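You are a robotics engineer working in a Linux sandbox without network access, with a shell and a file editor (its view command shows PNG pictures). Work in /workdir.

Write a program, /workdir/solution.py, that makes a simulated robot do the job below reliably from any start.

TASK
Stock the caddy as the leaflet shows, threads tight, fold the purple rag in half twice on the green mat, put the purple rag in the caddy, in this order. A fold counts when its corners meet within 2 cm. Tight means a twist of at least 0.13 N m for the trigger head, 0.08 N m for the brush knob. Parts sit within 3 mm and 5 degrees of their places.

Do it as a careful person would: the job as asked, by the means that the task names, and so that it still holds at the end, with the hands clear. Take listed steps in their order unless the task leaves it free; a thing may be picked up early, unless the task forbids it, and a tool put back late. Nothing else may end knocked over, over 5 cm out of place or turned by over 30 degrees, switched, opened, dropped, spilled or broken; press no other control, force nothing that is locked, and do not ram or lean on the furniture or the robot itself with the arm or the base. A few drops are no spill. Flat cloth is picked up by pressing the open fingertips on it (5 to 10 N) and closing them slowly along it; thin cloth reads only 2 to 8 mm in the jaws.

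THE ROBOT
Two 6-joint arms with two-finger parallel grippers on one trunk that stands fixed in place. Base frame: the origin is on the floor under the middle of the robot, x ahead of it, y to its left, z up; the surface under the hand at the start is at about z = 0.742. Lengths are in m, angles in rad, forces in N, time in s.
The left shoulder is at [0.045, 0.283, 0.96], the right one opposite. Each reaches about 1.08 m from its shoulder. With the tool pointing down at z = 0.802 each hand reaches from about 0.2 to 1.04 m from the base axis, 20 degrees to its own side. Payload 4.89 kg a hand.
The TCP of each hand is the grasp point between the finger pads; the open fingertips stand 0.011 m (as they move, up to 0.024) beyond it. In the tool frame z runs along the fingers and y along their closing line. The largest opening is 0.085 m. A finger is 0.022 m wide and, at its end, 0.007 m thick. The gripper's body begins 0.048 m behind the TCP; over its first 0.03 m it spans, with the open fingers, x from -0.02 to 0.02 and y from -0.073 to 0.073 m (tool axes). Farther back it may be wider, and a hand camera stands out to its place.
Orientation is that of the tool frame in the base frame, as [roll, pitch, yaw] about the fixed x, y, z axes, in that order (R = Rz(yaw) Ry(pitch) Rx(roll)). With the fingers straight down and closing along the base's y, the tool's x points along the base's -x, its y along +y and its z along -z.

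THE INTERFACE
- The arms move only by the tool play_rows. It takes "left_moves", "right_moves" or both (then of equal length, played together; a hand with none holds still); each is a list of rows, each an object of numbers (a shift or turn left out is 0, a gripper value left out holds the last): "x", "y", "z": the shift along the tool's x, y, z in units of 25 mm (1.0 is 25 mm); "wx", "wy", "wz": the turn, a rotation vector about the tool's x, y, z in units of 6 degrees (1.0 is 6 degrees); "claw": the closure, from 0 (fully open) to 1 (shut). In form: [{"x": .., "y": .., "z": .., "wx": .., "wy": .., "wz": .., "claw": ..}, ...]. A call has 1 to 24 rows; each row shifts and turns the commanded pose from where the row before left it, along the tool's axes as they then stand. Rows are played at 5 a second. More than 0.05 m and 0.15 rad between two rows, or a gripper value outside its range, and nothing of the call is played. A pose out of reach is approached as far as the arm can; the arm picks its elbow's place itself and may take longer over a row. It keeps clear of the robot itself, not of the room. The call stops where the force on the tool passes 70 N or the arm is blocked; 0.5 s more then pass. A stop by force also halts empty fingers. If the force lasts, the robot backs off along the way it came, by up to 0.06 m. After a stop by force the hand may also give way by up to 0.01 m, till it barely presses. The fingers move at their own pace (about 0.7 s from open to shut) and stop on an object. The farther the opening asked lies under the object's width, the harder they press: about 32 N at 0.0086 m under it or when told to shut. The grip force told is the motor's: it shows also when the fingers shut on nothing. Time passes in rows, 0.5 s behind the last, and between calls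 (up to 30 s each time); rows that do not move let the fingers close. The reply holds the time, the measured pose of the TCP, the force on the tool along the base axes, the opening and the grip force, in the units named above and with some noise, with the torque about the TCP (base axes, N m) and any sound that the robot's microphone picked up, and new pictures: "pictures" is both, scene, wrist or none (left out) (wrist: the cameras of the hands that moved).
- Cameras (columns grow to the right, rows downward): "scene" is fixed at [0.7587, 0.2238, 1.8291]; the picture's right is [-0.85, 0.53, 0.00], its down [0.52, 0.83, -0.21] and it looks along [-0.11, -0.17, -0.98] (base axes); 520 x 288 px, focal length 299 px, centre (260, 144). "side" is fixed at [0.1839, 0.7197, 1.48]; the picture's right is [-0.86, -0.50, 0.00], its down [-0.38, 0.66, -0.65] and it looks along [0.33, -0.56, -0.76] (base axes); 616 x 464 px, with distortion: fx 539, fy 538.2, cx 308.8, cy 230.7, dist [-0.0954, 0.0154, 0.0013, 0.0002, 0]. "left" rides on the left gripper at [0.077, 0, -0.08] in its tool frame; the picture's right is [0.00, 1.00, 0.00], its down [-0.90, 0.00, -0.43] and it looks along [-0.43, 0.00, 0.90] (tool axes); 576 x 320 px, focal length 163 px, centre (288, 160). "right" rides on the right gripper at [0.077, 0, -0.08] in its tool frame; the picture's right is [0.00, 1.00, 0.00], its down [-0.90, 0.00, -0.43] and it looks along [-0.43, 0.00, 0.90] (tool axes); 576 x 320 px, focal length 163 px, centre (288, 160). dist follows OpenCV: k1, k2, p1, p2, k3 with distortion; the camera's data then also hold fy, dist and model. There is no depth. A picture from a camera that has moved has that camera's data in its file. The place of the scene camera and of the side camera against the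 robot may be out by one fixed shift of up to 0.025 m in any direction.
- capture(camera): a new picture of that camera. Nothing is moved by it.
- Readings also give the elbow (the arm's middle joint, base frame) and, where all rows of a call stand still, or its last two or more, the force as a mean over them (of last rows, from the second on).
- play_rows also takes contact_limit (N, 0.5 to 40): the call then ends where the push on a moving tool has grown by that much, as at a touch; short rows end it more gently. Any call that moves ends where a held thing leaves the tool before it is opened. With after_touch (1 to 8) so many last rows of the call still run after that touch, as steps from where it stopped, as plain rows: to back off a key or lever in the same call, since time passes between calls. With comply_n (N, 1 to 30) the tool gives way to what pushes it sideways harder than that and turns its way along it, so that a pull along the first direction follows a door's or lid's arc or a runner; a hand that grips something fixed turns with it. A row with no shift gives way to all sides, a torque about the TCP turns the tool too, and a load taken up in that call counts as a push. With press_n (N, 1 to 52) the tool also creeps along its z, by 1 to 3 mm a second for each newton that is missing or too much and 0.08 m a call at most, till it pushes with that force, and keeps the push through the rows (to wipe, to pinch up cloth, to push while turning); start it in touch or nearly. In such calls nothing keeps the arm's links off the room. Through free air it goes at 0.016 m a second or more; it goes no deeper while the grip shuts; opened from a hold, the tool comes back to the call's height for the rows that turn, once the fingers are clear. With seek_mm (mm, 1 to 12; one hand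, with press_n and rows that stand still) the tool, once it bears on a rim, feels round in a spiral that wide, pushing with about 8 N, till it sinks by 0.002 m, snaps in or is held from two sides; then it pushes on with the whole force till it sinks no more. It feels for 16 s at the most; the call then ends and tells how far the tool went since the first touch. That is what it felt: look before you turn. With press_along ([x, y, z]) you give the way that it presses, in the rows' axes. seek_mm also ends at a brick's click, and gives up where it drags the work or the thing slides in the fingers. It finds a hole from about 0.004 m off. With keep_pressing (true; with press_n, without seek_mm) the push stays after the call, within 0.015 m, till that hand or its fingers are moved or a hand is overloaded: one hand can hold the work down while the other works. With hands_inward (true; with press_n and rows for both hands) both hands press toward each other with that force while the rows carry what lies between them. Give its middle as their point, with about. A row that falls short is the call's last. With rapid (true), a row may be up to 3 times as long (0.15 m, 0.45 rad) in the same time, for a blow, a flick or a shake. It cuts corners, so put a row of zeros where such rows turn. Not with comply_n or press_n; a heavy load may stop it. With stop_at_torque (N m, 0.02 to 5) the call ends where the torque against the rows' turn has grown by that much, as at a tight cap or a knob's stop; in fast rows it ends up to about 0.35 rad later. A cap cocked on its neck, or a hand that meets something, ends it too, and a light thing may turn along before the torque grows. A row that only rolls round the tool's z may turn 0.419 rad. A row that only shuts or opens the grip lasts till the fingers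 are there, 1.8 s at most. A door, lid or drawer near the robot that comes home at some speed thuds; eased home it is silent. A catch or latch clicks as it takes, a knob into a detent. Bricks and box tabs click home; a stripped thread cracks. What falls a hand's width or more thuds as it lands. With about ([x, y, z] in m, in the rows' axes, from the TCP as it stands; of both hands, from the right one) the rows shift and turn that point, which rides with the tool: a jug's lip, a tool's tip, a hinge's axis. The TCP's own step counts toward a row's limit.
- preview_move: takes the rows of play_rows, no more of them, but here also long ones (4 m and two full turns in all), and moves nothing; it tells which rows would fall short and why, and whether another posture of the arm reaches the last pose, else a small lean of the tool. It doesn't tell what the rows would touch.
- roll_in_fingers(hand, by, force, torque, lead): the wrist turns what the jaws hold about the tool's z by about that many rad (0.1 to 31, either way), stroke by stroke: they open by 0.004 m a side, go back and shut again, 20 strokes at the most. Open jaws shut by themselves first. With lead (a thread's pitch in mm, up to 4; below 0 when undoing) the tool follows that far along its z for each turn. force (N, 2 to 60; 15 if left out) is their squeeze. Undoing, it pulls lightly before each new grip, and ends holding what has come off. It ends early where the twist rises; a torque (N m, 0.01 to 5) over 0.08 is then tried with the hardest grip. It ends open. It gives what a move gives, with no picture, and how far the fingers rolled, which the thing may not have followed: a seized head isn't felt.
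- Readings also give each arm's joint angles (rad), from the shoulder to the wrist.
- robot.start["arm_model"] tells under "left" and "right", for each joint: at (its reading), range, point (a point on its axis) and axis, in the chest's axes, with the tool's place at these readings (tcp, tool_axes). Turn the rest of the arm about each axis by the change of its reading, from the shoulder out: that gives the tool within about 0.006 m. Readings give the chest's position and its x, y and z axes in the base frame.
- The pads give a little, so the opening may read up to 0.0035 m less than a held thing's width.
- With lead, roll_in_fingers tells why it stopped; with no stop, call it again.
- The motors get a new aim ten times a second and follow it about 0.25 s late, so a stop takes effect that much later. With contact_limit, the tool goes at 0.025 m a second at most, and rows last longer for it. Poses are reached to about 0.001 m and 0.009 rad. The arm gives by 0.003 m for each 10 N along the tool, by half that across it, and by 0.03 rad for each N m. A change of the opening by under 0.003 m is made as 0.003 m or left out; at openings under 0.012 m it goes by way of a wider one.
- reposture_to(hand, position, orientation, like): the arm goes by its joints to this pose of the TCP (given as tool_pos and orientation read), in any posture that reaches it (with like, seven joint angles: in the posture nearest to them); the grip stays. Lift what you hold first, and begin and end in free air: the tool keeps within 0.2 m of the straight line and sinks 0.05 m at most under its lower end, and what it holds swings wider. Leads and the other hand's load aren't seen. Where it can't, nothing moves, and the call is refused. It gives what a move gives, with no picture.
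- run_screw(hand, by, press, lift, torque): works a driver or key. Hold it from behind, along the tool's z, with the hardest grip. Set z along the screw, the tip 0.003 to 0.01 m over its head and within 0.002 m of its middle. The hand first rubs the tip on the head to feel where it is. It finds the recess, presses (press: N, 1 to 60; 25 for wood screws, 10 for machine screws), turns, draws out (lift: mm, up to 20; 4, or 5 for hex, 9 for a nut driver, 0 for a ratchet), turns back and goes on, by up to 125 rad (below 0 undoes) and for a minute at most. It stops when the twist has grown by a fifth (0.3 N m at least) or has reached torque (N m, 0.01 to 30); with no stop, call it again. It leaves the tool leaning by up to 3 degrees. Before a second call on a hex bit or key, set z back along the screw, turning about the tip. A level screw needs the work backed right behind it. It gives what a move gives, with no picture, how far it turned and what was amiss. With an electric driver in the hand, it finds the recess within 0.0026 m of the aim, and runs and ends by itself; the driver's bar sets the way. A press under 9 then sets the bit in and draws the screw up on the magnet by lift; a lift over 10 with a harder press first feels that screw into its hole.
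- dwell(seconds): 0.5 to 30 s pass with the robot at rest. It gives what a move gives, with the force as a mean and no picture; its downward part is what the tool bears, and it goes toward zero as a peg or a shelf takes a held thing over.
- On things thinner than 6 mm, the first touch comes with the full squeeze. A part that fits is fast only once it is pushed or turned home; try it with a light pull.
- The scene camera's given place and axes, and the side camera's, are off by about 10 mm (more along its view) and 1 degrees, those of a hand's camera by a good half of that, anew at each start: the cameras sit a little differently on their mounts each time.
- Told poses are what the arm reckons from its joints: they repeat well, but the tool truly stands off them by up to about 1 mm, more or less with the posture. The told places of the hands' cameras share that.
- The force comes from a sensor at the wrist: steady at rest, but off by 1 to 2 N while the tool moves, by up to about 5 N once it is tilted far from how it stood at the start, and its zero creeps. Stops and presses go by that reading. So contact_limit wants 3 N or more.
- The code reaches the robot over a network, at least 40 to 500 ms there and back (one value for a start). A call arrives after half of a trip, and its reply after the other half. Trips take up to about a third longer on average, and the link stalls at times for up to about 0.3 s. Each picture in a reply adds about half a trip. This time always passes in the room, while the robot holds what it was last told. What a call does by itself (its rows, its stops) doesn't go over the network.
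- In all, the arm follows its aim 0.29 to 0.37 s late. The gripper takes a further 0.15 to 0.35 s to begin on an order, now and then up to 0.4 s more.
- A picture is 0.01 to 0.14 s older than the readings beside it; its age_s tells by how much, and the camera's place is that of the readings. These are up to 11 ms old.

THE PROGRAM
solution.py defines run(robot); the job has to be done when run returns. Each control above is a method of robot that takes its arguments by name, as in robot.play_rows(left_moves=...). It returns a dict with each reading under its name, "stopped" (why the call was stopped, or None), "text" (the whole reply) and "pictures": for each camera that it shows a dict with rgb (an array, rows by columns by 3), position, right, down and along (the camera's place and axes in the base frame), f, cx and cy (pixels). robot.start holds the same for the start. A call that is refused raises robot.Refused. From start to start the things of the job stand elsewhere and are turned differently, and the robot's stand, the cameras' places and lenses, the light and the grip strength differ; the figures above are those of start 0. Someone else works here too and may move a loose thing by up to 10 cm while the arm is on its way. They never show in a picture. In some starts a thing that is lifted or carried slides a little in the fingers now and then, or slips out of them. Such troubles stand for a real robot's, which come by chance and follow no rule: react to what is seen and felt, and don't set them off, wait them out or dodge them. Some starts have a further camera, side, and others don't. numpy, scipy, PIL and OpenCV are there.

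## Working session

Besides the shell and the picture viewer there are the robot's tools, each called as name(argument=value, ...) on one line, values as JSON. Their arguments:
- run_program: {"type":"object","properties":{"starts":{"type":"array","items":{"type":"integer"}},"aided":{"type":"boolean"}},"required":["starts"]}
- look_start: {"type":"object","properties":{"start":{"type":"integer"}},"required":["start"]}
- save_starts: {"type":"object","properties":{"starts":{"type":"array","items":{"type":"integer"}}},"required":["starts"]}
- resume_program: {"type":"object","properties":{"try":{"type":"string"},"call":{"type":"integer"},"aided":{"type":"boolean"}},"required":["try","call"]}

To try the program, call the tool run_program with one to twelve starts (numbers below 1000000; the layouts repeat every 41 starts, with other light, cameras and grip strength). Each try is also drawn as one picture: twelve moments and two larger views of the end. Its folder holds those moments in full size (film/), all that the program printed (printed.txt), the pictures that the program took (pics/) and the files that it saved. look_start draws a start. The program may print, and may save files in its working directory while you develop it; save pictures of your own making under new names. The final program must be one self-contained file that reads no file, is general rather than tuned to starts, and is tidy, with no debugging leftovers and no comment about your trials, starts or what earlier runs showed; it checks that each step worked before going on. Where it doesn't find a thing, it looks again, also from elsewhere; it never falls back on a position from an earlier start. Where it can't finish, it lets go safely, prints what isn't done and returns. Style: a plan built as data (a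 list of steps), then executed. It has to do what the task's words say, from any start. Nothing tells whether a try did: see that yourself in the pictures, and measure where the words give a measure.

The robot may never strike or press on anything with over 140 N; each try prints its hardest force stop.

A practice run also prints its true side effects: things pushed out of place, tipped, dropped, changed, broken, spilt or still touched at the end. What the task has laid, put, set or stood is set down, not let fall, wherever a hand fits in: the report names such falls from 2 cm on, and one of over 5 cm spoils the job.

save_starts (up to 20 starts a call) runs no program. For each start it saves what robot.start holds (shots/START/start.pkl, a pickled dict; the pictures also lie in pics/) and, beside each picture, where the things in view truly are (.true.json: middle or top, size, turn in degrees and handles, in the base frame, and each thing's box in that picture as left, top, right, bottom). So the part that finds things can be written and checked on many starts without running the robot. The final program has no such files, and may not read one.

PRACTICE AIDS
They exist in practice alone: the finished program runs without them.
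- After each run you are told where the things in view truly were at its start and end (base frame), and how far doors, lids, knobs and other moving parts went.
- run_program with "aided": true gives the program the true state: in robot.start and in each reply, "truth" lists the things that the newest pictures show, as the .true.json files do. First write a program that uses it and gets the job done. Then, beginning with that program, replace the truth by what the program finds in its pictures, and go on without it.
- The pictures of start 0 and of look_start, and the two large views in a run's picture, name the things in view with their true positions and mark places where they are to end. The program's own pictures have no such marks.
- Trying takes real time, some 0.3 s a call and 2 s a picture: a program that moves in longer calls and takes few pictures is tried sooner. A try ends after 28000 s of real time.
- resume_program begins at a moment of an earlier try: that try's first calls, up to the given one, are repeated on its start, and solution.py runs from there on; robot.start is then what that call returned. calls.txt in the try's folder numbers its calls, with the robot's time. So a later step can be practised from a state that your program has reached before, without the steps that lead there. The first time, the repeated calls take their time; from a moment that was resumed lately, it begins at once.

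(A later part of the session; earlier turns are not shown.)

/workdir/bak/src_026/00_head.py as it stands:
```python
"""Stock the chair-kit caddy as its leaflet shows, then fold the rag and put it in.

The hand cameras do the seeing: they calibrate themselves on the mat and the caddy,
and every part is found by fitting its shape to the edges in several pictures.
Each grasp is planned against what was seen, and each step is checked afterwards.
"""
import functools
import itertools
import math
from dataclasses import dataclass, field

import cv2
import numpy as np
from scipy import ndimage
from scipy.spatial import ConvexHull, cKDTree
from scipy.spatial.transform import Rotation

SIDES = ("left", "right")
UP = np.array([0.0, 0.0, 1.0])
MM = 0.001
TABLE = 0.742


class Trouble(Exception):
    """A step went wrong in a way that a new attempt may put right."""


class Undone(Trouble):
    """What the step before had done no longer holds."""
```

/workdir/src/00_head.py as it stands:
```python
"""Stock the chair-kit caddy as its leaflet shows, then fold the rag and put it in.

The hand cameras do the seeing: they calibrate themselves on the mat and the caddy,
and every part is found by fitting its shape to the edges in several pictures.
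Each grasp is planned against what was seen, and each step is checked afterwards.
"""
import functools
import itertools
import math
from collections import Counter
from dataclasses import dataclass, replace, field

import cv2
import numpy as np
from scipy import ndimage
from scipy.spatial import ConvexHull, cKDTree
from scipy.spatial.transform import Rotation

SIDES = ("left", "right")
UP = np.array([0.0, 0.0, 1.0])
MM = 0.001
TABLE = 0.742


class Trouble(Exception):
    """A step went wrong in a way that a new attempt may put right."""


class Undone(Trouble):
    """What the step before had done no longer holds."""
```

```bash
cd /workdir; cat src/50_bench.py src/55_planner.py src/65_rag.py src/90_main.py
```

```text
# ---------------------------------------------------------------- what is known of the bench

# Where the left and the right hand look from: x and y from the middle of the mat, and the camera's bearing.
SURVEY = (((-0.08, 0.14, 0), (-0.08, -0.42, 0)), ((0.14, 0.16, 100), (0.14, -0.42, -100)), ((0.17, 0.46, 155), (0.12, -0.12, -155)),
          ((0.02, 0.52, -120), (0.02, -0.1, 120)), ((-0.12, 0.45, -30), (-0.12, -0.15, 30)))
IN_PLACE = (0.002, 0.002, 0.002, 0.02, 0.02, 0.02)
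IN_SEAT = (0.003, 0.003, 0.003, 0.05, 0.05, 0.1)


class Bench:
    """The mat, each thing as last seen, the parts seated in the caddy, the clutter, grips that missed, the rag's folds and each step's troubles."""

    def __init__(self, body):
        self.body, self.things, self.seated, self.misses, self.folds = body, {}, {}, [], []
        self.mat = self.clutter = self.rag = None
        self.troubles = Counter()

    def others(self, kind=None):
        return [thing for other, thing in self.things.items() if other is not kind]

    def note(self, kind, sighting):
        """Keep a sighting; doubtful ones in the same space are dropped, and the seated parts go with the caddy."""
        for other in PARTS:
            rival = self.things.get(other)
            if rival and not kind.flat and rival.merit < min(SURE, sighting.merit):
                if (kind.shape.depth(sighting.pose.local(rival.pose(other.shape.skin))) < -0.002).mean() > 0.03:
                    del self.things[other]
        self.things[kind] = sighting
        for part, place in self.seated.items():
            self.things[part] = Sighting(part.shape, self.things[caddy].pose @ place)

    def tour(self, lift=0.0):
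        """Pictures of the whole bench, by both hands, from all round."""
        views = []
        for stops in SURVEY:
            goals = {}
            for arm, (x, y, facing) in zip(self.body.arms, stops):
                pose = arm.kin.pulled_in(Pose(self.mat([x, y, 0.32 + lift]), fingers_down(math.radians(facing))), 0.015)
                goals[arm] = pose if arm.kin.reaches(pose) else arm.kin.upright(pose.p, arm.kin.solve(pose)[1] * 0.9)
            self.body.travel(goals)
            views += [arm.look() for arm in self.body.arms]
        return views

    def calibrate(self):
        """Find the mat and the caddy, and with them how the cameras sit on the hands; then find all else."""
        arms, pictures = self.body.arms, self.body.robot.start["pictures"]
        first = [View(pictures[arm.side], arm) for arm in arms] + [View(pictures["scene"])]
        self.mat = locate_flat(first, green_mat, range(-20, 21, 4))
        views = self.tour()
        mat = Sighting(MAT, self.mat)
        fit(views, [mat], (12, 8, 5), by_colour=True, arms=arms)
        box = self.recognise(views, caddy)
        fit(views, [mat, box], (6, 4), by_colour=True, arms=arms)
        box = best_fit(views, caddy, [box.pose])
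        fit(views, [mat, box], arms=arms)
        self.mat = mat.pose
        self.take_stock(views)
        if self.things[caddy].merit < LIKELY:
            raise Trouble("the caddy is not to be seen")
        fit(views, [mat, *(thing for thing in self.things.values() if thing.merit > SURE)], (2, 1.5, 1.5), arms=arms)
        self.clutter = clutter(views, self.mat, self.others())
        self.rag = rag_outline(self, views, LAYER)

    def recognise(self, views, kind):
        """The best fit of a thing to these views, wherever it is."""
        hints = [self.things[kind].pose] if kind in self.things else []
        if kind.flat:
            return best_fit(views, kind, [*hints, locate_flat(views, kind, range(0, 180, 4))], self.others(kind))
        if kind is tube and rack in self.things:
            hints.append(self.things[rack].pose @ TUBE_HOLDER)
        best = search(views, kind, self.mat, self.others(kind), hints)
        if kind.ends_alike and hints and kind.gap(best.pose @ end_for_end(kind.shape), hints[0]) < 0.02:
            best.pose = best.pose @ end_for_end(kind.shape)
        return best

    def take_stock(self, views):
        """Find all loose things that these views don't show where they were."""
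        for kind in (caddy, rack, *PARTS):
            if kind not in self.seated:
                found = refine(views, kind, self.things[kind].pose, self.others(kind)) if kind in self.things else None
                if not found or found.merit < SURE:
                    found = self.recognise(views, kind)
                if found.merit > LIKELY or kind is caddy:
                    self.note(kind, found)
                else:
                    self.things.pop(kind, None)

    def handiest(self, point):
        """The arm that is over this point already, else the one whose shoulder is nearer to it."""
        over = [arm for arm in self.body.arms if norm((arm.pose.p - point)[:2]) < 0.08]
        return over[0] if over else self.body.nearest(point)

    def look_round(self, arm, point):
        """Three pictures from round a point, with the hand above everything."""
        self.body.park(self.body.other(arm))
        views, first = [], math.copysign(2.0, arm.roll)
        for roll in (first, 0.0, -first):
            over = arm.aloft(arm.kin.upright(point, roll))
            arm.travel(arm.kin.upright(over([0.02, 0, 0]), roll))
            views.append(arm.look().without_load())
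        return views

    def examine(self, kind):
        """Find a thing afresh from close by; if it isn't there, look over the whole bench for it."""
        for attempt in range(4):
            if kind in self.things:
                point = self.things[kind].middle
                found = self.recognise(self.look_round(self.handiest(point), point), kind)
                if found.merit > SURE - 0.04 * attempt:
                    self.note(kind, found)
                    if norm(found.middle - point) < 0.06:
                        return found
                    continue
            self.take_stock(self.tour(-0.025 * (attempt % 3)))
        raise Trouble(f"the {kind.name} is not to be found")

    def shows(self, view, kind):
        """Whether this one picture bears out the pose of a part."""
        known = self.things[kind].pose
        here = refine([view], kind, known, self.others(kind), (2, 1.5), IN_PLACE)
        return here.score > 0.48 and kind.gap(here.pose, known) < 0.005

    def caddy_moved(self, view):
        """Whether this picture shows the caddy elsewhere than it was; if so, that is noted."""
        known = self.things[caddy].pose
        here = refine([view], caddy, known, self.others(caddy), (2, 1.5))
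        found = max(here, self.recognise([view], caddy), key=lambda sighting: sighting.score - 0.05 * (sighting is not here))
        moved = found.merit > LIKELY and caddy.gap(found.pose, known) > 0.004
        if moved:
            self.note(caddy, found)
        return moved

    def see_caddy(self, point):
        """Find the caddy afresh in pictures from round a point of it; gives the pictures."""
        views = self.look_round(self.handiest(point), point)
        box = self.recognise(views, caddy)
        if box.merit > LIKELY:
            self.note(caddy, box)
        return views

    def is_seated(self, kind, place):
        """Look at the caddy from close by, and tell whether this part sits at its place in it."""
        views = self.see_caddy(self.things[caddy].pose(place.p))
        wanted = self.things[caddy].pose @ place
        found = refine(views, kind, wanted, self.others(kind), play=IN_SEAT)
        self.things[kind] = found
        return found.merit > LIKELY and kind.gap(found.pose, wanted) < 0.005


class Survey:
    """The first step: find the mat and all that stands on and round it."""

    def __str__(self):
        return "look over the bench"

    def do(self, bench):
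        bench.calibrate()

    def recover(self, bench):
        for arm in bench.body.arms:
            arm.mount = Pose()
        bench.things.clear()


# ---------------------------------------------------------------- choosing grips

STEEPEST = math.radians(62)
RELEASE = 0.008


class Room:
    """The obstacles round a hand, as points; each is drawn down to the table, since the hand comes from above."""

    def __init__(self, bench, kind=None):
        points = np.vstack([thing.pose(thing.shape.surface) for thing in bench.others(kind)])
        points = np.vstack([points - UP * down for down in np.arange(0, 0.2, 0.012)])
        points = points[points[:, 2] > TABLE]
        self.known = points[np.unique(np.rint(points / [0.003, 0.003, 0.008]), axis=0, return_index=True)[1]]
        self.kind, self.clutter, self.mat, self.misses = kind, bench.clutter, bench.mat, bench.misses
        self.tree = cKDTree(np.vstack([self.known, self.clutter]))

    def admits(self, arm, tool, rise):
        """Whether the arm reaches this pose of the tool, and one so much higher, with its links clear of everything."""
        return (arm.kin.reaches(tool) and arm.kin.reaches(tool.raised(rise))
                and self.tree.query(arm.kin.limbs(tool), distance_upper_bound=0.1)[0].min() > LIMB_RADIUS)

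    def gaps(self, pose, opening):
        """How far each piece of the hand stays from the known things, and from the clutter."""
        hand = gripper_shape(opening)
        low, high = hand.vertices.min(0) - 0.025, hand.vertices.max(0) + 0.025
        for points in (self.known, self.clutter):
            local = pose.local(points)
            local = local[((local > low) & (local < high)).all(1)]
            yield np.array([solid.gap(local) for solid in hand.solids])

    def cost(self, arm, pose, grip, opening, rise):
        """How awkward a grip is with the thing at this pose, and the way up from there; infinite if it can't be had."""
        tool = pose @ grip.pose
        slant = math.pi - tool.tilt
        if slant > STEEPEST or tool(gripper_shape(grip.width).vertices)[:, 2].min() < TABLE + 1.5 * MM:
            return math.inf
        if not self.admits(arm, tool, rise):
            return math.inf
        known, clutter = self.gaps(tool, opening)
        if known.min() < MM:
            return math.inf
        cost = (1 / (1 + np.maximum(np.r_[known, clutter], 0) / 0.006) ** 2).sum() - 300 * np.minimum(clutter, 0).sum()
        cost += 2 * sum(norm(miss.p - tool.p) < 0.02 and miss.axis @ tool.axis > 0.98 for miss in self.misses)
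        for back in (0.03, 0.06) if slant > 0.3 else ():
            known, clutter = self.gaps(tool.shifted(-back * tool.axis), opening)
            cost += 200 * np.maximum(0.004 - np.r_[known, clutter], 0).max()
        # Near the end of its reach the arm can't rise straight.
        for lift in (0.07, 0.1, 0.13, 0.16, 0.19):
            above = arm.kin.pulled_in(tool.raised(lift))
            drawn = (above.p - tool.p) * [1, 1, 0]
            if norm(drawn) > 0.002:
                points = pose.raised(lift).shifted(drawn).local(self.known)
                if min(*next(self.gaps(above, opening)), *(solid.gap(points) for solid in self.kind.shape.solids)) < 0.003:
                    return math.inf
                cost += 10 * norm(drawn)
        return cost + 1.5 * slant ** 2 + 0.02 * arm.kin.solve(tool)[1] ** 2

    def easiest(self, arm, poses, grip, opening, rise=0.05):
        """Of these poses of the thing, the one at which the grip costs least: (cost, pose)."""
        return min(((self.cost(arm, pose, grip, opening, rise), pose) for pose in poses), key=lambda item: item[0])

    def clear_arc(self, arm, pose, grip, way):
        """How far the hand can turn the thing at this pose, clockwise (way 1) or back (way -1)."""
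        for angle in np.arange(0.1, 6, 0.1):
            tool = pose.turned(yawed(-way * angle), pose.p) @ grip.pose
            if not self.admits(arm, tool, 0.0) or min(map(min, self.gaps(tool, grip.width + RELEASE + 0.002))) < 0.004:
                break
        return angle - 0.1

    def free_spots(self, arms, count=3):
        """Places on the mat, within these arms' reach, that lie farthest from everything."""
        spots = self.mat(plan_grid(np.arange(-0.12, 0.15, 0.02), np.arange(-0.38, 0.39, 0.02), 0.0)).reshape(-1, 3)
        spots = np.array([spot for spot in spots if all(arm.kin.solve(Pose(spot + UP * 0.2, fingers_down()))[0] > 0.02 for arm in arms)])
        free = cKDTree(self.tree.data[:, :2]).query(spots[:, :2])[0]
        chosen = []
        for spot in spots[np.argsort(-free)]:
            if all(norm(spot - other) > 0.06 for other in chosen):
                chosen.append(spot)
        return [Pose(spot).at_height(TABLE) for spot in chosen[:count]]


@dataclass
class Carry:
    """A way to move a thing: by which arm and grip, from which pose to which, and whether that is its seat."""
    cost: float
    arm: Arm
    grip: Grip
    start: Pose
    end: Pose
    home: bool


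def levelled(kind, pose):
    """The same pose of a round thing, turned about its axis so that its y lies level."""
    if kind.symmetry or pose.tilt < 0.05:
        return pose
    y = unit(np.cross(UP, pose.axis))
    return Pose(pose.p, np.c_[np.cross(y, pose.axis), y, pose.axis])


def resting(kind, spot, R):
    """The thing with this orientation on a spot of the table, turned every way about the vertical."""
    shape = kind.shape
    pose = Pose(spot.p - R @ shape.middle, R).at_height(TABLE - (shape.vertices @ R[2]).min())
    return [pose.turned(yawed(yaw), spot.p) for yaw in np.radians(np.arange(0, 360, 20))]


def choose_carry(bench, seat):
    """The best way to take a part to its seat or, failing that, to a place and pose from which it can get there."""
    kind, room = seat.kind, Room(bench, seat.kind)
    starts = [levelled(kind, bench.things[kind].pose) @ twist for twist in kind.alike()]
    picks = []
    for arm, grip in itertools.product(bench.body.arms, kind.grips):
        cost, start = room.easiest(arm, starts, grip, grip.opening)
        picks += [(cost + 0.3 * grip.rank, arm, grip, start)] if cost < math.inf else []
    picks.sort(key=lambda pick: pick[0])
    home = bench.things[caddy].pose @ seat.place

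    def seated(arm, grip, start):
        if seat.thread and (grip.rank or grip.pose.axis[2] > (-0.999 if kind.symmetry else -0.85)):
            return []
        return starts if seat.is_lodged(bench) else [home @ twist for twist in seat.twists()]

    @functools.cache
    def spots(arm):
        return room.free_spots({arm, bench.body.nearest(home.p)})

    def standing(arm, grip, start):
        return [pose for spot in spots(arm) for pose in resting(kind, spot, np.eye(3))] if kind is not tube else []

    def lying(arm, grip, start):
        up = min((sign * np.cross(UP, grip.pose.R[:, 1]) for sign in (-1, 1)), key=lambda up: up @ grip.pose.axis)
        R = start.R if abs(start.axis[2]) < 0.3 else np.array([UP, np.cross(up, UP), up])
        poses = [pose for spot in spots(arm) for pose in resting(kind, spot, R)]
        return [pose for pose in poses if can_stand_up(*np.r_[pose.p, turn_vector(pose.R)].round(4))]

    @functools.cache
    def can_stand_up(*place):
        """Whether a hand has an easy grip on the part, lying so, by which it can also hold it upright."""
        poses = [levelled(kind, Pose(place[:3], turn(place[3:]))) @ twist for twist in kind.alike(2)]
        return any(room.easiest(arm, poses, grip, grip.opening)[0] < 3.5
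                   for grip in kind.grips if math.pi - grip.pose.tilt < STEEPEST for arm in bench.body.arms)

    for ends in (seated,) if seat.is_lodged(bench) else (seated, standing, lying):
        best = None
        for cost, arm, grip, start in picks:
            if best and cost > best.cost or cost > picks[0][0] + 3:
                break
            poses = ends(arm, grip, start)
            if poses:
                more, end = room.easiest(arm, poses, grip, grip.width + RELEASE, seat.entry + 0.02 if ends is seated else 0.05)
                if ends is seated and seat.thread and more < math.inf:
                    stroke = sum(room.clear_arc(arm, end, grip, way) for way in (1, -1))
                    more += 4 / stroke if stroke > (math.pi if kind.symmetry else 0.6) else math.inf
                if cost + more < (best.cost if best else math.inf):
                    best = Carry(cost + more, arm, grip, start, end, ends is seated)
        if best:
            return best
    raise Trouble(f"no hand can get at the {kind.name}")




# ---------------------------------------------------------------- seeing the rag

RAG_SIDES = np.array([0.276, 0.292])
LAYER = 0.004
BITE_GAP, BITE_DIP = 0.0065, 0.0035
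AHEAD, LEFT = heading(0), heading(math.pi / 2)


class Outline:
    """An outline on the table, counter-clockwise, with the axes of the least rectangle round it."""

    def __init__(self, points, views=()):
        self.points, flat = points * [1, 1, 0] + UP * TABLE, points[:, :2].astype(np.float32)
        self.views, self.area = views, cv2.contourArea(flat)
        middle, _, degrees = cv2.minAreaRect(flat)
        self.middle, self.axes = np.r_[middle, TABLE], [heading(math.radians(degrees + 90 * i)) for i in range(4)]

    def axis(self, toward):
        return max(self.axes, key=lambda axis: axis @ toward)

    def corner(self, a, b):
        """Where the sides that face the directions a and b meet."""
        apex = self.points[(self.points @ (a + b)).argmax()]
        near = self.points[np.linalg.norm(self.points - apex, axis=1) < 0.025] - apex
        return apex + a * (near @ a).max() + b * (near @ b).max()

    def spans(self, toward):
        """Its length along the axis nearest to this direction, and across that, each at both ends."""
        a = self.axis(toward)
        b = np.cross(UP, a)
        return np.array([[(self.corner(u, side) - self.corner(-u, side)) @ u for side in (v, -v)] for u, v in ((a, b), (b, a))])

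    def measures(self, toward, size, under, over, fill=0.93):
        """Whether it is a rectangle of this size, along this direction and across, within these bounds."""
        spans = self.spans(toward)
        excess = spans - np.array(size)[:, None]
        trace("    measures", (spans * 1000).round().ravel(), (np.array(size) * 1000).round(), round(self.area / spans.mean(1).prod(), 3))  #D
        return (excess > -under).all() and (excess < np.array(over)[:, None]).all() and self.area > fill * spans.mean(1).prod()

    def bite(self, tip, opening, layers):
        """The upright fingertips, moved along their closing line till one stands outside the nearer edge, and tipped to bring it low."""
        local = tip.local(self.points)
        crossings = np.r_[local[abs(local[:, 0]) < 0.012, 1], 1.0]
        nearest = crossings[abs(crossings).argmin()]
        if abs(nearest) > opening:
            return tip
        outward = np.sign(nearest) * tip.R[:, 1]
        edge = (np.sign(nearest) * crossings[abs(crossings - nearest) < 0.012]).max()
        return Pose(tip.p + outward * (edge + BITE_GAP - opening / 2), swing(UP, UP * opening + outward * BITE_DIP * layers) @ tip.R)

    def hems(self):
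        """Stretches between two sharp corners that may be one side of the rag, likelier where the stripes run out across them.

        Gives (likelihood, both ends); an end is a point a little inside the corner and the way in which the side leaves it.
        """
        def smooth(values, width):
            return ndimage.gaussian_filter1d(values, width, axis=0, mode="wrap")

        points = smooth(self.points, 1.5)
        steps = np.linalg.norm(points - np.roll(points, 1, 0), axis=1)
        ahead, behind = (unit(np.roll(points, -reach, 0) - points) for reach in (12, -12))
        sharp = np.arctan2(np.cross(ahead, behind)[:, 2], -(ahead * behind).sum(1))
        inward = np.cross(UP, unit(ahead - behind))
        shades = np.stack([sample(view.light, view.project(points + 0.01 * inward + LAYER * UP)) for view in self.views], 1)
        ripple = smooth(abs(smooth(shades, 1) - smooth(shades, 2)).mean(1), 5)
        striped = np.minimum(ripple / np.percentile(ripple, 75), 1)
        corners = np.flatnonzero((sharp == ndimage.maximum_filter1d(sharp, 21, mode="wrap")) & (sharp > 0.5))
        found = []
        for i, j in itertools.permutations(corners, 2):
            stretch = (i + np.arange(1, (j - i) % len(points))) % len(points)
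            length, bends = steps[stretch].sum(), (sharp[np.intersect1d(stretch, corners)] ** 2).sum()
            if 0.2 < length < 0.35 and norm(points[j] - points[i]) > 0.17:
                ends = [(points[k] + 0.022 * inward[k], unit(points[(k + way) % len(points)] - points[k])) for k, way in ((i, 22), (j, -22))]
                likelihood = np.minimum(sharp[[i, j]], 1.4).sum() + 2 * striped[stretch].mean() - 0.4 * bends - 12 * abs(length - 0.265)
                found.append((likelihood, ends))
        return found


def rag_outline(bench, views, height):
    """The outline of the largest purple patch, taken to lie at this height over the table; None if there is none."""
    plan = bench.mat(plan_grid(*[np.arange(low - 0.12, high, 0.002) for low, high in BENCH.T], height))
    for view, thing in itertools.product(views, bench.others()):
        view.labels[view.silhouette(thing.shape, thing.pose, 2) & ~view.mask("purple")] = UNSEEN
    mask = mostly(views, plan, lambda view: view.mask("purple")).astype(np.uint8)
    for operation in (cv2.MORPH_CLOSE, cv2.MORPH_OPEN):
        mask = cv2.morphologyEx(mask, operation, np.ones((3, 3)))
    contours = cv2.findContours(mask, cv2.RETR_EXTERNAL, cv2.CHAIN_APPROX_NONE)[0]
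    outline = max((Outline(plan[contour[:, 0, 1], contour[:, 0, 0]], views) for contour in contours), key=lambda it: it.area, default=None)
    return outline if outline and outline.area > 0.005 else None


def look_at_rag(bench, layers=1):
    """The rag's outline, seen by both hands from right above it; if it isn't there, the whole bench is searched."""
    for attempt in range(5):
        if bench.rag:
            middle, goals = bench.rag.middle, {}
            for arm, aside in zip(bench.body.arms, (0.13, -0.13)):
                goals[arm] = arm.kin.pulled_in(Pose(middle + LEFT * aside + UP * 0.29, fingers_down()), 0.015)
            bench.body.travel(goals)
            bench.rag = rag_outline(bench, [arm.look() for arm in bench.body.arms], LAYER * max(1, 0.7 * layers))
            trace("rag", bench.rag)  #D
            if bench.rag and norm(bench.rag.middle - middle) < 0.05:
                return bench.rag
        if not bench.rag:
            bench.rag = rag_outline(bench, bench.tour(-0.025 * (attempt % 3)), LAYER)
    raise Trouble("the rag is not to be found")


# ---------------------------------------------------------------- the job

PLAN = [
    Survey(),
    Stock(bottle, (-0.066, 0.1012, 0.005), rims=(0.0375,)),
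    Stock(tube, (-0.066, 0.1012, 0.013), rims=(0.12,)),
    Stock(trigger, (-0.066, 0.1012, 0.12), rims=(0.021, 0.013), sleeve=True, thread=Thread(length=0.0065, degrees=737, twist=0.22)),
    Stock(brush, (0.0048, 0.1012, 0.005), rims=(0.013,)),
    Stock(knob, (0.0048, 0.1012, 0.0385), rims=(0.0125,), sleeve=True, thread=Thread(length=0.0075, degrees=2160, twist=0.15)),
    Stock(handle, (0.07, 0.1012, 0.005), rims=(0.043,)),
    Stock(roll, (0.07, 0.1012, 0.085), rims=(0.0705,), sleeve=True),
    Stock(cover, (0.07, 0.1012, 0.0865), rims=(0.075,), sleeve=True),
    Spread(),
    FIRST_FOLD,
    SECOND_FOLD,
    Stow(middle=(0, -0.042, 0.005), size=(0.194, 0.2)),
]
ATTEMPTS = 6
TIME_LIMIT = 3000


def carry_out(bench, plan):
    """Do the steps in order, trying each again after a trouble; gives those that are left undone."""
    at, troubled = 0, False
    while at < len(plan) and bench.troubles[str(plan[at])] < ATTEMPTS and bench.body.readings["clock"] < TIME_LIMIT:
        step = plan[at]
        trace("=====", step)  #D
        try:
            if troubled:
                step.recover(bench)
            step.do(bench)
            at, troubled = at + 1, False
        except Trouble as trouble:
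            print(f"{step}: {trouble}")
            trace("TROUBLE", trouble)  #D
            bench.troubles[str(step)] += 1
            at, troubled = (at - 1, False) if isinstance(trouble, Undone) else (at, True)
    return plan[at:]


def run(robot):
    bench = Bench(Body(robot))
    dev_begin(bench)  #D
    left_over = carry_out(bench, PLAN)
    try:
        free_hands(bench)
        bench.body.park(*bench.body.arms)
    except Trouble as trouble:
        print(f"clear the hands: {trouble}")
    print("not done: " + "; ".join(map(str, left_over)) if left_over else "the job is done")
```

```bash
cd /workdir; cat src/60_stock.py dev/wrap.py dev/x1.py; cat tools/cg.sh tools/lg.sh
```

```text
# ---------------------------------------------------------------- stocking the caddy

PICKS = 5
LAST_BIT = 1.0


@dataclass
class Thread:
    """A right-handed thread: its length, the turn in degrees that takes it home, and a twist at which it is surely tight."""
    length: float
    degrees: float
    twist: float


@dataclass
class Stock:
    """A step of the leaflet: a part, and where its foot ends in the caddy.

    Rims are the heights above that end at which it can land if it is off its line, the highest first.
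    A sleeve goes over its seat and not into it.
    """
    kind: Kind
    foot: tuple
    rims: tuple
    sleeve: bool = False
    thread: Thread = None

    def __str__(self):
        return f"{'screw on' if self.thread else 'put in'} the {self.kind.name}"

    @property
    def place(self):
        return Pose(self.foot)

    @property
    def entry(self):
        return self.rims[0]

    def twists(self):
        """The turns about its axis with which the part may be set in, so that it ends as the leaflet shows."""
        return [Pose(R=yawed(math.radians(self.thread.degrees))) @ twist if self.thread else twist for twist in self.kind.alike()]

    def is_lodged(self, bench):
        """Whether the part was last seen in its seat, or on its thread."""
        pose = (bench.things[caddy].pose @ self.place).inverse() @ bench.things[self.kind].pose
        return norm(pose.p[:2]) < 0.005 and pose.tilt < 0.12 and abs(pose.p[2]) < 0.004 + (self.thread.length if self.thread else 0.0)

    def do(self, bench):
        bench.examine(self.kind)
        if self.thread or not self.is_lodged(bench):
            self.fit_in(bench)
        place = Pose(self.foot, yawed((bench.things[caddy].pose.inverse() @ bench.things[self.kind].pose).yaw))
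        if not bench.is_seated(self.kind, place):
            raise Trouble(f"the {self.kind.name} isn't at its place")
        bench.seated[self.kind] = place

    def fit_in(self, bench):
        """Take the part to its seat, by way of the table where it has to be stood up or handed on, and drive it home."""
        for _ in range(PICKS):
            carry, lodged = choose_carry(bench, self), self.is_lodged(bench)
            trace("carry", carry)  #D
            arm = carry.arm
            if take(bench, self.kind, carry):
                if carry.home:
                    break
                set_down(bench, arm, carry.end)
            bench.examine(self.kind)
        else:
            raise Trouble(f"the {self.kind.name} doesn't come within reach of its place")
        if not lodged:
            insert(bench, arm, self, bring_over(bench, arm, self, carry.end))
        if self.thread:
            arm.load.origin = None
            tighten(bench, arm, self, carry.grip, lodged)
        let_go(bench, arm)

    def recover(self, bench):
        """Put down what is still held, and see afresh where everything is."""
        free_hands(bench)
        bench.things.setdefault(self.kind, Sighting(self.kind.shape, bench.things[caddy].pose @ self.place))
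        bench.take_stock(bench.tour())


def take(bench, kind, carry):
    """Come up to a part, see that it is still there, and grip it."""
    arm, grip = carry.arm, carry.grip
    bench.body.park(bench.body.other(arm))
    arm.set_opening(grip.opening)
    goal, known = carry.start @ grip.pose, bench.things[kind].pose
    overlap = carry.start(kind.shape.vertices)[:, 2].max() - goal(gripper_shape(grip.opening).vertices)[:, 2].min()
    before = arm.kin.pulled_in(goal.shifted(goal.axis * (overlap + 0.012) / goal.axis[2]))
    arm.travel(before)
    if not bench.shows(arm.look(), kind):
        if kind.gap(bench.examine(kind).pose, known) > 0.005:
            return False
        bench.body.park(bench.body.other(arm))
        arm.travel(before)
    asked = max(0.0, grip.width - kind.squeeze)
    least = max(grip.width - 0.005, asked + 0.0012)
    if arm.move(goal, step=0.005, contact_limit=6):
        arm.set_opening(asked)
    trace("take", (goal.local(arm.pose.p) * 1000).round(1), arm.opening, grip.width)  #D
    if not least < arm.opening < grip.width + 0.003:
        bench.misses.append(goal)
        arm.set_opening(grip.opening)
        arm.move(before, step=0.02)
        return False
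    held = grip.pose.inverse().shifted(-goal.local(arm.pose.p) * [1, 0, 1])
    arm.load = Load(kind.name, least - 0.0005, kind, held, carry.start)
    del bench.things[kind]
    return True


def let_go(bench, arm):
    """Note where the part is, open a little, and draw the fingers back along themselves."""
    kind = arm.load.kind
    bench.things[kind], arm.load = Sighting(kind.shape, arm.held), None
    arm.set_opening(arm.opening + RELEASE + 0.002)
    arm.move(arm.kin.pulled_in(arm.pose.shifted(-0.04 * arm.pose.axis)), step=0.02)


def set_down(bench, arm, end):
    """Set the held part down at this pose, till it is felt to rest there."""
    arm.travel(arm.holding(end.raised(0.018)))
    arm.move(arm.holding(end.raised(-0.008)), step=0.003, contact_limit=4)
    trace("set down at", round((arm.held.p[2] - end.p[2]) * 1000, 1))  #D
    let_go(bench, arm)


def free_hands(bench):
    """Put a held part back where it came from, or leave it on its thread; lay held cloth down."""
    for arm in bench.body.arms:
        if arm.load and arm.load.origin:
            set_down(bench, arm, arm.load.origin)
        elif arm.load and arm.load.kind:
            let_go(bench, arm)
        elif arm.load:
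            drape(bench, arm)


def bring_over(bench, arm, step, end):
    """Bring the held part over its seat, and see that the caddy hasn't moved; gives the part's pose when home."""
    place = bench.things[caddy].pose.inverse() @ end
    for _ in range(3):
        end = bench.things[caddy].pose @ place
        if not arm.kin.reaches(arm.holding(end.raised(step.entry + 0.016))):
            break
        arm.travel(arm.holding(end.raised(step.entry + 0.016)))
        view = arm.look()
        trace("in hand", arm)  #D
        if not bench.caddy_moved(view.without_load()):
            return end
    raise Trouble("the caddy has been moved")


def insert(bench, arm, step, end):
    """Lower the held part into its seat; where it lands on a rim, feel on which side, and try again a little off that."""
    thread = step.thread.length if step.thread else 0.0
    bottom, enough = end.p[2] + thread, min(step.rims[-1] - thread - 0.0015, 0.006)
    slow_at = np.array([thread, *step.rims]) + end.p[2]
    random, down = np.random.default_rng(len(bench.misses)), (-arm.pose.R[2]).tolist()
    arm.rest(3)
    free_force, free_moment = arm.force, arm.moment
    for _ in range(16):
        heights = [arm.held.p[2]]
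        while heights[-1] > bottom - 0.004:
            heights.append(heights[-1] - (0.0018 if abs(slow_at - heights[-1]).min() < 0.006 else 0.0045))
        arm.play(arm.rows([arm.pose.raised(height - heights[0]) for height in heights[1:]]), contact_limit=4)
        trace("  peck left %.1f" % ((arm.held.p[2] - bottom) * 1000), "at", (end.local(arm.held.p) * 1000).round(1)[:2])  #D
        if arm.held.p[2] - bottom < enough:
            return
        arm.rest(8, press_n=6, press_along=down)
        force = arm.force - free_force
        moment = arm.moment - free_moment - np.cross(arm.held.p - arm.pose.p, force)
        trace("     press left %.1f" % ((arm.held.p[2] - bottom) * 1000), force.round(1), "rim", (np.cross(UP, moment) / max(force[2], 1) @ end.R * 1000).round(0)[:2], arm.opening)  #D
        if force[2] > 2:
            aside = (0.0011 if step.sleeve else -0.0011) * unit(np.cross(UP, moment)) + 0.0004 * random.normal(size=3) * [1, 1, 0]
            arm.move(arm.pose.raised(0.004), arm.pose.raised(0.004).shifted(aside))
    bench.misses.append(arm.pose)
    if step.kind.closed_end:
        # It may be meeting its seat with the closed end.
        arm.load.pose, arm.load.origin = (pose @ end_for_end(step.kind.shape) for pose in (arm.load.pose, arm.load.origin))
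    raise Trouble(f"the {step.kind.name} doesn't go into its place")


def screwing(arm, angles):
    """The rows that turn the held part clockwise about the vertical, through these angles from where it is."""
    return arm.rows([arm.pose.turned(yawed(-angle), arm.held.p) for angle in angles])


def holds_against(arm, twist):
    """Turn on by small steps, and tell whether the part comes to hold against this twist, or nearly so while the fingers slide."""
    most, row = 0.0, screwing(arm, [0.0125])
    for _ in range(14):
        arm.play(row)
        most = max(most, (arm.moment - np.cross(arm.held.p - arm.pose.p, arm.force))[2])
        if most >= twist:
            break
    trace("    firm", _, most)  #D
    return most >= 0.78 * twist


def tighten(bench, arm, step, grip, begun):
    """Screw the held part down, stroke by stroke and slowly toward the end, till the twist tells that it is tight.

    Where that comes before the thread's whole turn, it has to come again at once with a new grip.
    """
    thread, room, begin, tool = step.thread, Room(bench, step.kind), arm.held, arm.pose
    home = (bench.things[caddy].pose @ step.place).p[2]
    whole, down = math.radians(thread.degrees), (-tool.R[2]).tolist()
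    ahead, behind = (room.clear_arc(arm, (tool @ grip.pose.inverse()).at_height(home), grip, way) for way in (1, -1))
    stroke = math.pi if step.kind.symmetry else min(ahead + behind, 4.0)
    trace("arc", ahead, behind)  #D
    if not 0.4 < stroke <= ahead + behind:
        raise Trouble(f"there is no room to turn the {step.kind.name}")
    angle, total, firm = 0.0, 0.0, False
    for _ in range(int((whole + 2 * math.pi) / stroke) + 7):
        before, angles = arm.pose, [0.0]
        while angles[-1] < ahead - angle:
            angles.append(min(ahead - angle, angles[-1] + (0.04 if begun or total + angles[-1] > whole - LAST_BIT else 0.14)))
        ran = len(angles) < 2 or arm.play(screwing(arm, angles[1:]), press_n=4, press_along=down, stop_at_torque=0.6 * thread.twist)
        trace("  stroke", ran, "total %.0f" % math.degrees(total + (before.yaw - arm.pose.yaw + 0.5) % (2 * math.pi) - 0.5), "z %.1f" % ((arm.held.p[2] - TABLE) * 1000), arm.force, arm.moment, arm.opening)  #D
        firm, was_firm = (not ran or total > whole) and holds_against(arm, thread.twist), firm
        gone = (before.yaw - arm.pose.yaw + 0.5) % (2 * math.pi) - 0.5
        angle, total = angle + gone, total + gone
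        if firm and (total > whole - 0.3 or was_firm and gone < 0.5):
            return
        if ran or firm:
            reached, angle = angle, angle - stroke * ran if step.kind.symmetry else ahead - stroke
            sunk = min(begin.p[2] - home, thread.length * total / whole)
            take_anew(arm, [tool.turned(yawed(-back), begin.p).raised(-sunk) for back in np.linspace(reached, angle, 5)[1:]])
    raise Trouble(f"the {step.kind.name} doesn't get tight")


def take_anew(arm, way):
    """Open, go back this way for a new stroke, and grip again; the fingers pass over a part that isn't round."""
    load, part, arm.load = arm.load, arm.held, None
    lift = 0.03 if load.kind.symmetry else 0.0
    arm.set_opening(arm.opening + RELEASE + 0.002)
    arm.move(*(pose.raised(lift) for pose in (arm.pose, *way)))
    if lift and not arm.move(way[-1], step=0.005, contact_limit=8):
        raise Trouble(f"the fingers didn't get round the {load.name}")
    arm.set_opening(0)
    load.pose, arm.load = Pose(load.pose.p, arm.pose.R.T @ part.R), load


# ---- development aids (not in the final program)
import pickle, time, traceback, os, re
np.set_printoptions(precision=3, suppress=True, linewidth=250)
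CAP=3400
class D: items=[]; T={}; bench=None; out=None; t0=time.time()
NAMES={'bottle':'square bottle','brush':'seat brush'}
def truth_error(name,s,R=None):
    t=D.T.get(NAMES.get(name,name))
    if t is None or 'centre' not in t: return ''
    e=(s.middle-t['centre'])*1000
    if name=='caddy': return 'err %s yaw %.1f'%(e[:2].round(1),wrap(math.degrees(s.pose.yaw)-t['yaw'],360))
    return 'err %s tilt %d/%d'%((e if R is None else e@R).round(1),math.degrees(s.pose.tilt),t['tilt'])
def trace(*a):
    if a[0]=='carry':
        c=a[1]; T0,T1=c.start@c.grip.pose,c.end@c.grip.pose
        a=('carry %s cost %.2f rank %d slant %d>%d home %s'%(c.arm.side,c.cost,c.grip.rank,180-math.degrees(T0.tilt),180-math.degrees(T1.tilt),c.home),c.start.p,c.end.p)
    elif a[0]=='in hand': arm=a[1]; a=(a[0],truth_error(arm.load.name,Sighting(arm.load.kind.shape,arm.held),arm.pose.R))
    elif a[0]=='rag':
        t=D.T.get('purple rag'); o=a[1]; a=('rag',)+((o.middle[:2],'area %.4f'%o.area) if o else ('NONE',))
        if t:
            C=np.array(t['own_corners']); a+=('open',t.get('lies_open'),'top %.0f'%((t['top_z']-TABLE)*1000),'d01,12,23,30,02,13',[int(1000*norm(C[i]-C[j])) for i,j in((0,1),(1,2),(2,3),(3,0),(0,2),(1,3))],'cz',((C[:,2]-TABLE)*1000).round())
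    elif a[0]=='pinch':
        arm,g=a[1:]; a=('  pinch',arm.side,'w %.1f'%(arm.opening*1000),'dz %.1f'%((arm.pose.p[2]-g.p[2])*1000),arm.force.round(1))
    elif a[0]=='drag':
        t=D.T.get('purple rag'); C=np.array(t['own_corners']) if t else np.zeros((1,3)); e=(C-a[3])[np.linalg.norm((C-a[3])[:,:2],axis=1).argmin()]
        a=('  drag %.0f %.0f'%(a[1]*1000,a[2]*1000),'true-seen',(e[:2]*1000).round())
    elif a[0] in('spread','fold','stow'):
        a=(*a[:-1],' '.join('%s tw%d lean%d c%.1f at %s'%(g.arm.side,math.degrees(g.twist),round(180-math.degrees(g.poses[0].tilt)),g.cost,g.poses[0].p[:2]) for g in a[-1]) if a[-1] else 'NONE')
    print('%4.0f #%d v%d'%(D.bench.body.readings['clock'],D.calls,len(D.items)-1),*a,file=D.out,flush=True)
def dev_begin(bench):
    D.bench=bench; D.out=open('dev.txt','w'); D.calls=0; D.items=[]; D.T={}; D.t0=time.time()
    def truths(r):
        for t in r.get('truth') or []: D.T[t['name']+('_top' if 'top' in t else '')]=t
    truths(bench.body.robot.start)
    call=Body.call
    def logged(self,name,**k):
        if time.time()-D.t0>CAP or D.calls>2500: raise RuntimeError('dev cap')
        r=call(self,name,**k); D.calls+=1; truths(r)
        if r.get('stopped') and not any(x in r['stopped'] for x in ('torque grew','changed by as much')): trace('STOPPED',r['stopped'])
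        for l in r['text'].split('\n'):
            if 'sound' in l.lower() or 'heard' in l.lower(): trace('SOUND',l[:150])
        if name=='capture':
            arm=getattr(self,k['camera']); pic=dict(r['pictures'][arm.side]); pic['jpg']=cv2.imencode('.png',pic.pop('rgb'))[1]
            D.items.append(dict(tag=getattr(D,'tag',''),side=arm.side,pic=pic,readings={k:v for k,v in self.readings.items() if k.startswith(SIDES)},truth=dict(D.T),call=D.calls,
                mount=(arm.mount.p,arm.mount.R),load=arm.load and arm.load.kind and (arm.load.name,arm.load.pose.p,arm.load.pose.R),things={k.name:(s.pose.p,s.pose.R) for k,s in bench.things.items()},mat=bench.mat and (bench.mat.p,bench.mat.R)))
        return r
    Body.call=logged
    rec=Bench.recognise
    def recognise(self,views,kind):
        s=rec(self,views,kind); trace('  found',kind.name,'n%d merit %.2f'%(len(views),s.merit),s.middle,'tilt %d'%math.degrees(s.pose.tilt),truth_error(kind.name,s)); return s
    Bench.recognise=recognise
    ref=refine
    def refine2(views,kind,pose,others=(),reaches=(3,2,1.5,1.5),play=ANY_WAY):
        s=ref(views,kind,pose,others,reaches,play)
        if len(views)==1 or play is IN_SEAT: trace('  check',kind.name,'n%d merit %.2f score %.2f/%d gap %.1f'%(len(views),s.merit,s.score,s.seen,kind.gap(s.pose,pose)*1000),(s.drift()[:3]*1000).round(1),truth_error(kind.name,s))
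        return s
    globals()['refine']=refine2
GO_ON=True
main_carry=carry_out
def carry_out(bench,plan):
    if 'dev_plan' in globals():
        globals()['CAP']=1600; return dev_plan(bench)
    if not GO_ON: return main_carry(bench,plan)
    global ATTEMPTS
    left=[]; ATTEMPTS=4
    for step in plan[:9]:
        if left and time.time()-D.t0>1500: left.append(step); continue
        if main_carry(bench,[step]):
            left.append(step); ATTEMPTS=2
            try: free_hands(bench)
            except Trouble: pass
    trace('STOCKED real %.0f'%(time.time()-D.t0)); ATTEMPTS=5
    return left+main_carry(bench,plan[9:])
main_run=run
def run(robot):
    try: main_run(robot)
    except Exception: print(traceback.format_exc()[-300:]); trace(traceback.format_exc())
    finally:
        trace('END real %.0f cpu %.0f'%(time.time()-D.t0,time.process_time()))
        pickle.dump(dict(start={k:v for k,v in robot.start.items()},items=D.items,clutter=D.bench.clutter),open('log.pkl','wb'))


class Clear:
    def __str__(self): return "clear"
    def recover(self,bench):
        for arm in bench.body.arms: arm.load=None
    def do(self,bench):
        for step in STOCK:
            kind=step.kind
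            if kind in bench.things and bench.mat.local(bench.things[kind].middle)[1]<0.14:
                c=choose_carry(bench,step); a=c.arm; goal=c.start@c.grip.pose; bench.body.park(bench.body.other(a))
                a.set_opening(c.grip.opening); up=goal.shifted(-0.06*goal.axis)
                bench.body.move({a:a.route(up)+[goal]}); a.set_opening(0); del bench.things[kind]
                a.move(a.pose.raised(0.16)); a.move(a.kin.pulled_in(Pose([min(bench.mat.p[0]-0.27,0.4),(0.5 if a.side=='left' else -0.5),1.08],a.pose.R))); a.set_opening(0.085)
        for step in STOCK: bench.seated[step.kind]=step.place
        bench.note(caddy,bench.things[caddy])
STOCK=PLAN[1:9]; CLOTH=PLAN[9:]
#!/bin/bash
# compact cloth log: cg.sh run [n] [skip]
awk '/===== spread/{f=1} f' runs/$1/dev.txt | grep -v "check\|found\| hem \|=====\|slack" | sed 's/  */ /g; s/^ *[0-9]* #[0-9]* //; s/d01,12,23,30,02,13 //; s/area [0-9.]* //; s/, / /g; s/\. / /g; s/\.\]/]/g; s/\[ /[/g; s/lean/ln/g; s/\(pinch [lr]\)[a-z]*/\1/; s/\(dz [-0-9.]*\) .*/\1/; s/\(\.[0-9][0-9]\)[0-9]\{5,\}/\1/; s/ 0.742//; s/true-seen.*//; s/; the commanded.*//' | awk '{v=$1; $1=""; if($0!=last && $0!=last2){ if($2=="rag"||$2=="spread"||$2=="fold"||$2=="stow"||$2=="TROUBLE") printf "\n%s%s",v,$0; else printf " |%s",$0}; last2=last; last=$0} END{print ""}' | sed 's/measures/m/g; s/\[292 276\] [0-9.]*//; s/| m \[[0-9 ]*\] *\(|\|$\)/\1/' | tail -n +$((${3:-0}+2)) | head -${2:-30} | cut -c1-210
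#!/bin/bash
# lg.sh run from-pattern [n]
awk -v p="$2" '$0~p{f=1} f' runs/$1/dev.txt | grep -v "found .* n10" | sed 's/  */ /g; s/ tilt 0\/0//g; s/merit /m/; s/score /s/; s/; the commanded.*//' | cut -c1-${4:-150} | head -${3:-40}
```

```bash
cd /workdir; sed -i 's/from dataclasses import dataclass, replace, field/from dataclasses import dataclass, field, replace/' src/00_head.py; cat tools/t29.py; ls runs/027_start207; grep -n "caddy" -A12 src/35_models.py | head -60; grep -h "stow\|pinch" runs/02[67]_*/dev.txt | grep -A1 "stow" | grep pinch | sed 's/  */ /g' | cut -c1-100
```

```text
exec(open('tools/rv.py').read().split("if __name__")[0])
import json
b,V=rlog('025_start143',list(range(11))); views=[V[i] for i in range(10)]; c=np.array(V[9].truth['purple rag']['centre'])
bench0=Bench(b); bench0.mat=V[10].mat; bench0.things=V[10].things; O=rag_outline(bench0,sorted(views,key=lambda w:norm((w.pose.p-c)[:2]))[:2],LAYER); H=O.hems(); CL=bench0.mat.local(b.clutter)
def G(gs): return ' '.join('%s%d/%d~%d'%(g.arm.side[0],math.degrees(g.twist),round(180-math.degrees(g.poses[0].tilt)),round(g.cost*10)) for g in gs) if gs else 'NONE'
def one(n):
    T={}
    for f in glob.glob(f'shots/{n}/pics/*.true.json'):
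        d=json.load(open(f)); d=d['things'] if isinstance(d,dict) else d
        for t in d: T[t['name']+('_top' if 'top' in t else '')]=t
    t0=time.time(); bench=Bench(b); M=np.array(T['green mat_top']['top']); bench.mat=Pose(M).at_height(TABLE); bench.clutter=bench.mat(CL)
    t=T['caddy']; R=yawed(math.radians(t['yaw'])); bench.things[rack]=Sighting(RACK,bench.mat.shifted([0,0.41,0]))
    for step in PLAN[1:9]: bench.seated[step.kind]=step.place
    bench.note(caddy,Sighting(CADDY,Pose(np.array(t['centre'])-R@CADDY.middle,R).at_height(TABLE)))
    d=(np.array(T['purple rag']['centre'])-c)*[1,1,0]; rag=Outline(O.points+d); rag.hems=lambda:[(l,[(p+d,a) for p,a in e]) for l,e in H]
    bench.rag=rag; room=ClothRoom(bench); P=work_place(bench); m=P.p; g=Spread().choose(bench,room,rag,P)
    out='%2d mat %.2f %5.2f cad %.2f %4d place %5.2f %5.2f %2d | sp %s'%(n,*M[:2],t['centre'][1]-M[1],t['yaw'],*(m-M)[:2],math.degrees(P.yaw),G(g))
    flat=Outline(P(oblong(.292,.276,0))); room.rag=flat; g,tw,_=FIRST_FOLD.choose(room,b,-AHEAD); out+=' | f1 '+G(g)
    half=Outline(P(oblong(.15,.276,0,(-.06,0)))); room.rag=half; g,tw2,_=SECOND_FOLD.choose(room,b,tw); out+=' | f2 %s %d'%(G(g),round(tw2[1]))
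    bench.folds=[(tw,0),(tw2,0)]; q=Outline(P(oblong(.15,.142,0,(-.06,0)))+tw2*.052)
    bench.rag=q
    try: out+=' | st '+G(PLAN[-1].choose(bench,q))
    except Trouble: out+=' | st NONE'
    return out+' %.0fs'%(time.time()-t0)
from multiprocessing import Pool
for l in Pool(2).imap(one,[int(a) for a in sys.argv[1:]] or range(41),1): print(l,flush=True)
calls.txt
dev.txt
film
film.png
log.pkl
pics
printed.txt
solution.py
1383 #490 v116 pinch left w 10.4 dz 7.2 [ 2.8 -4.5 12. ]
1230 #445 v102 pinch right w 8.9 dz 7.4 [ 1.3 -3.4 12.4]
1194 #411 v96 pinch left w 12.5 dz 7.5 [ 2.5 -4.5 12.3]
 434 #139 v36 pinch left w 13.3 dz 7.1 [ 2.4 -4. 12.6]
 394 #136 v37 pinch right w 9.2 dz 8.2 [ 0.4 -5.2 12.9]
 446 #153 v39 pinch right w 9.6 dz 7.9 [ 2.1 -5.3 13.5]
 508 #180 v49 pinch left w 12.4 dz 6.4 [ 2.2 -5.1 12.1]
 371 #128 v34 pinch left w 9.2 dz 7.2 [ 0.7 -3.3 13. ]
 540 #192 v70 pinch left w 8.8 dz 7.0 [ 3.1 -4.8 13. ]
```

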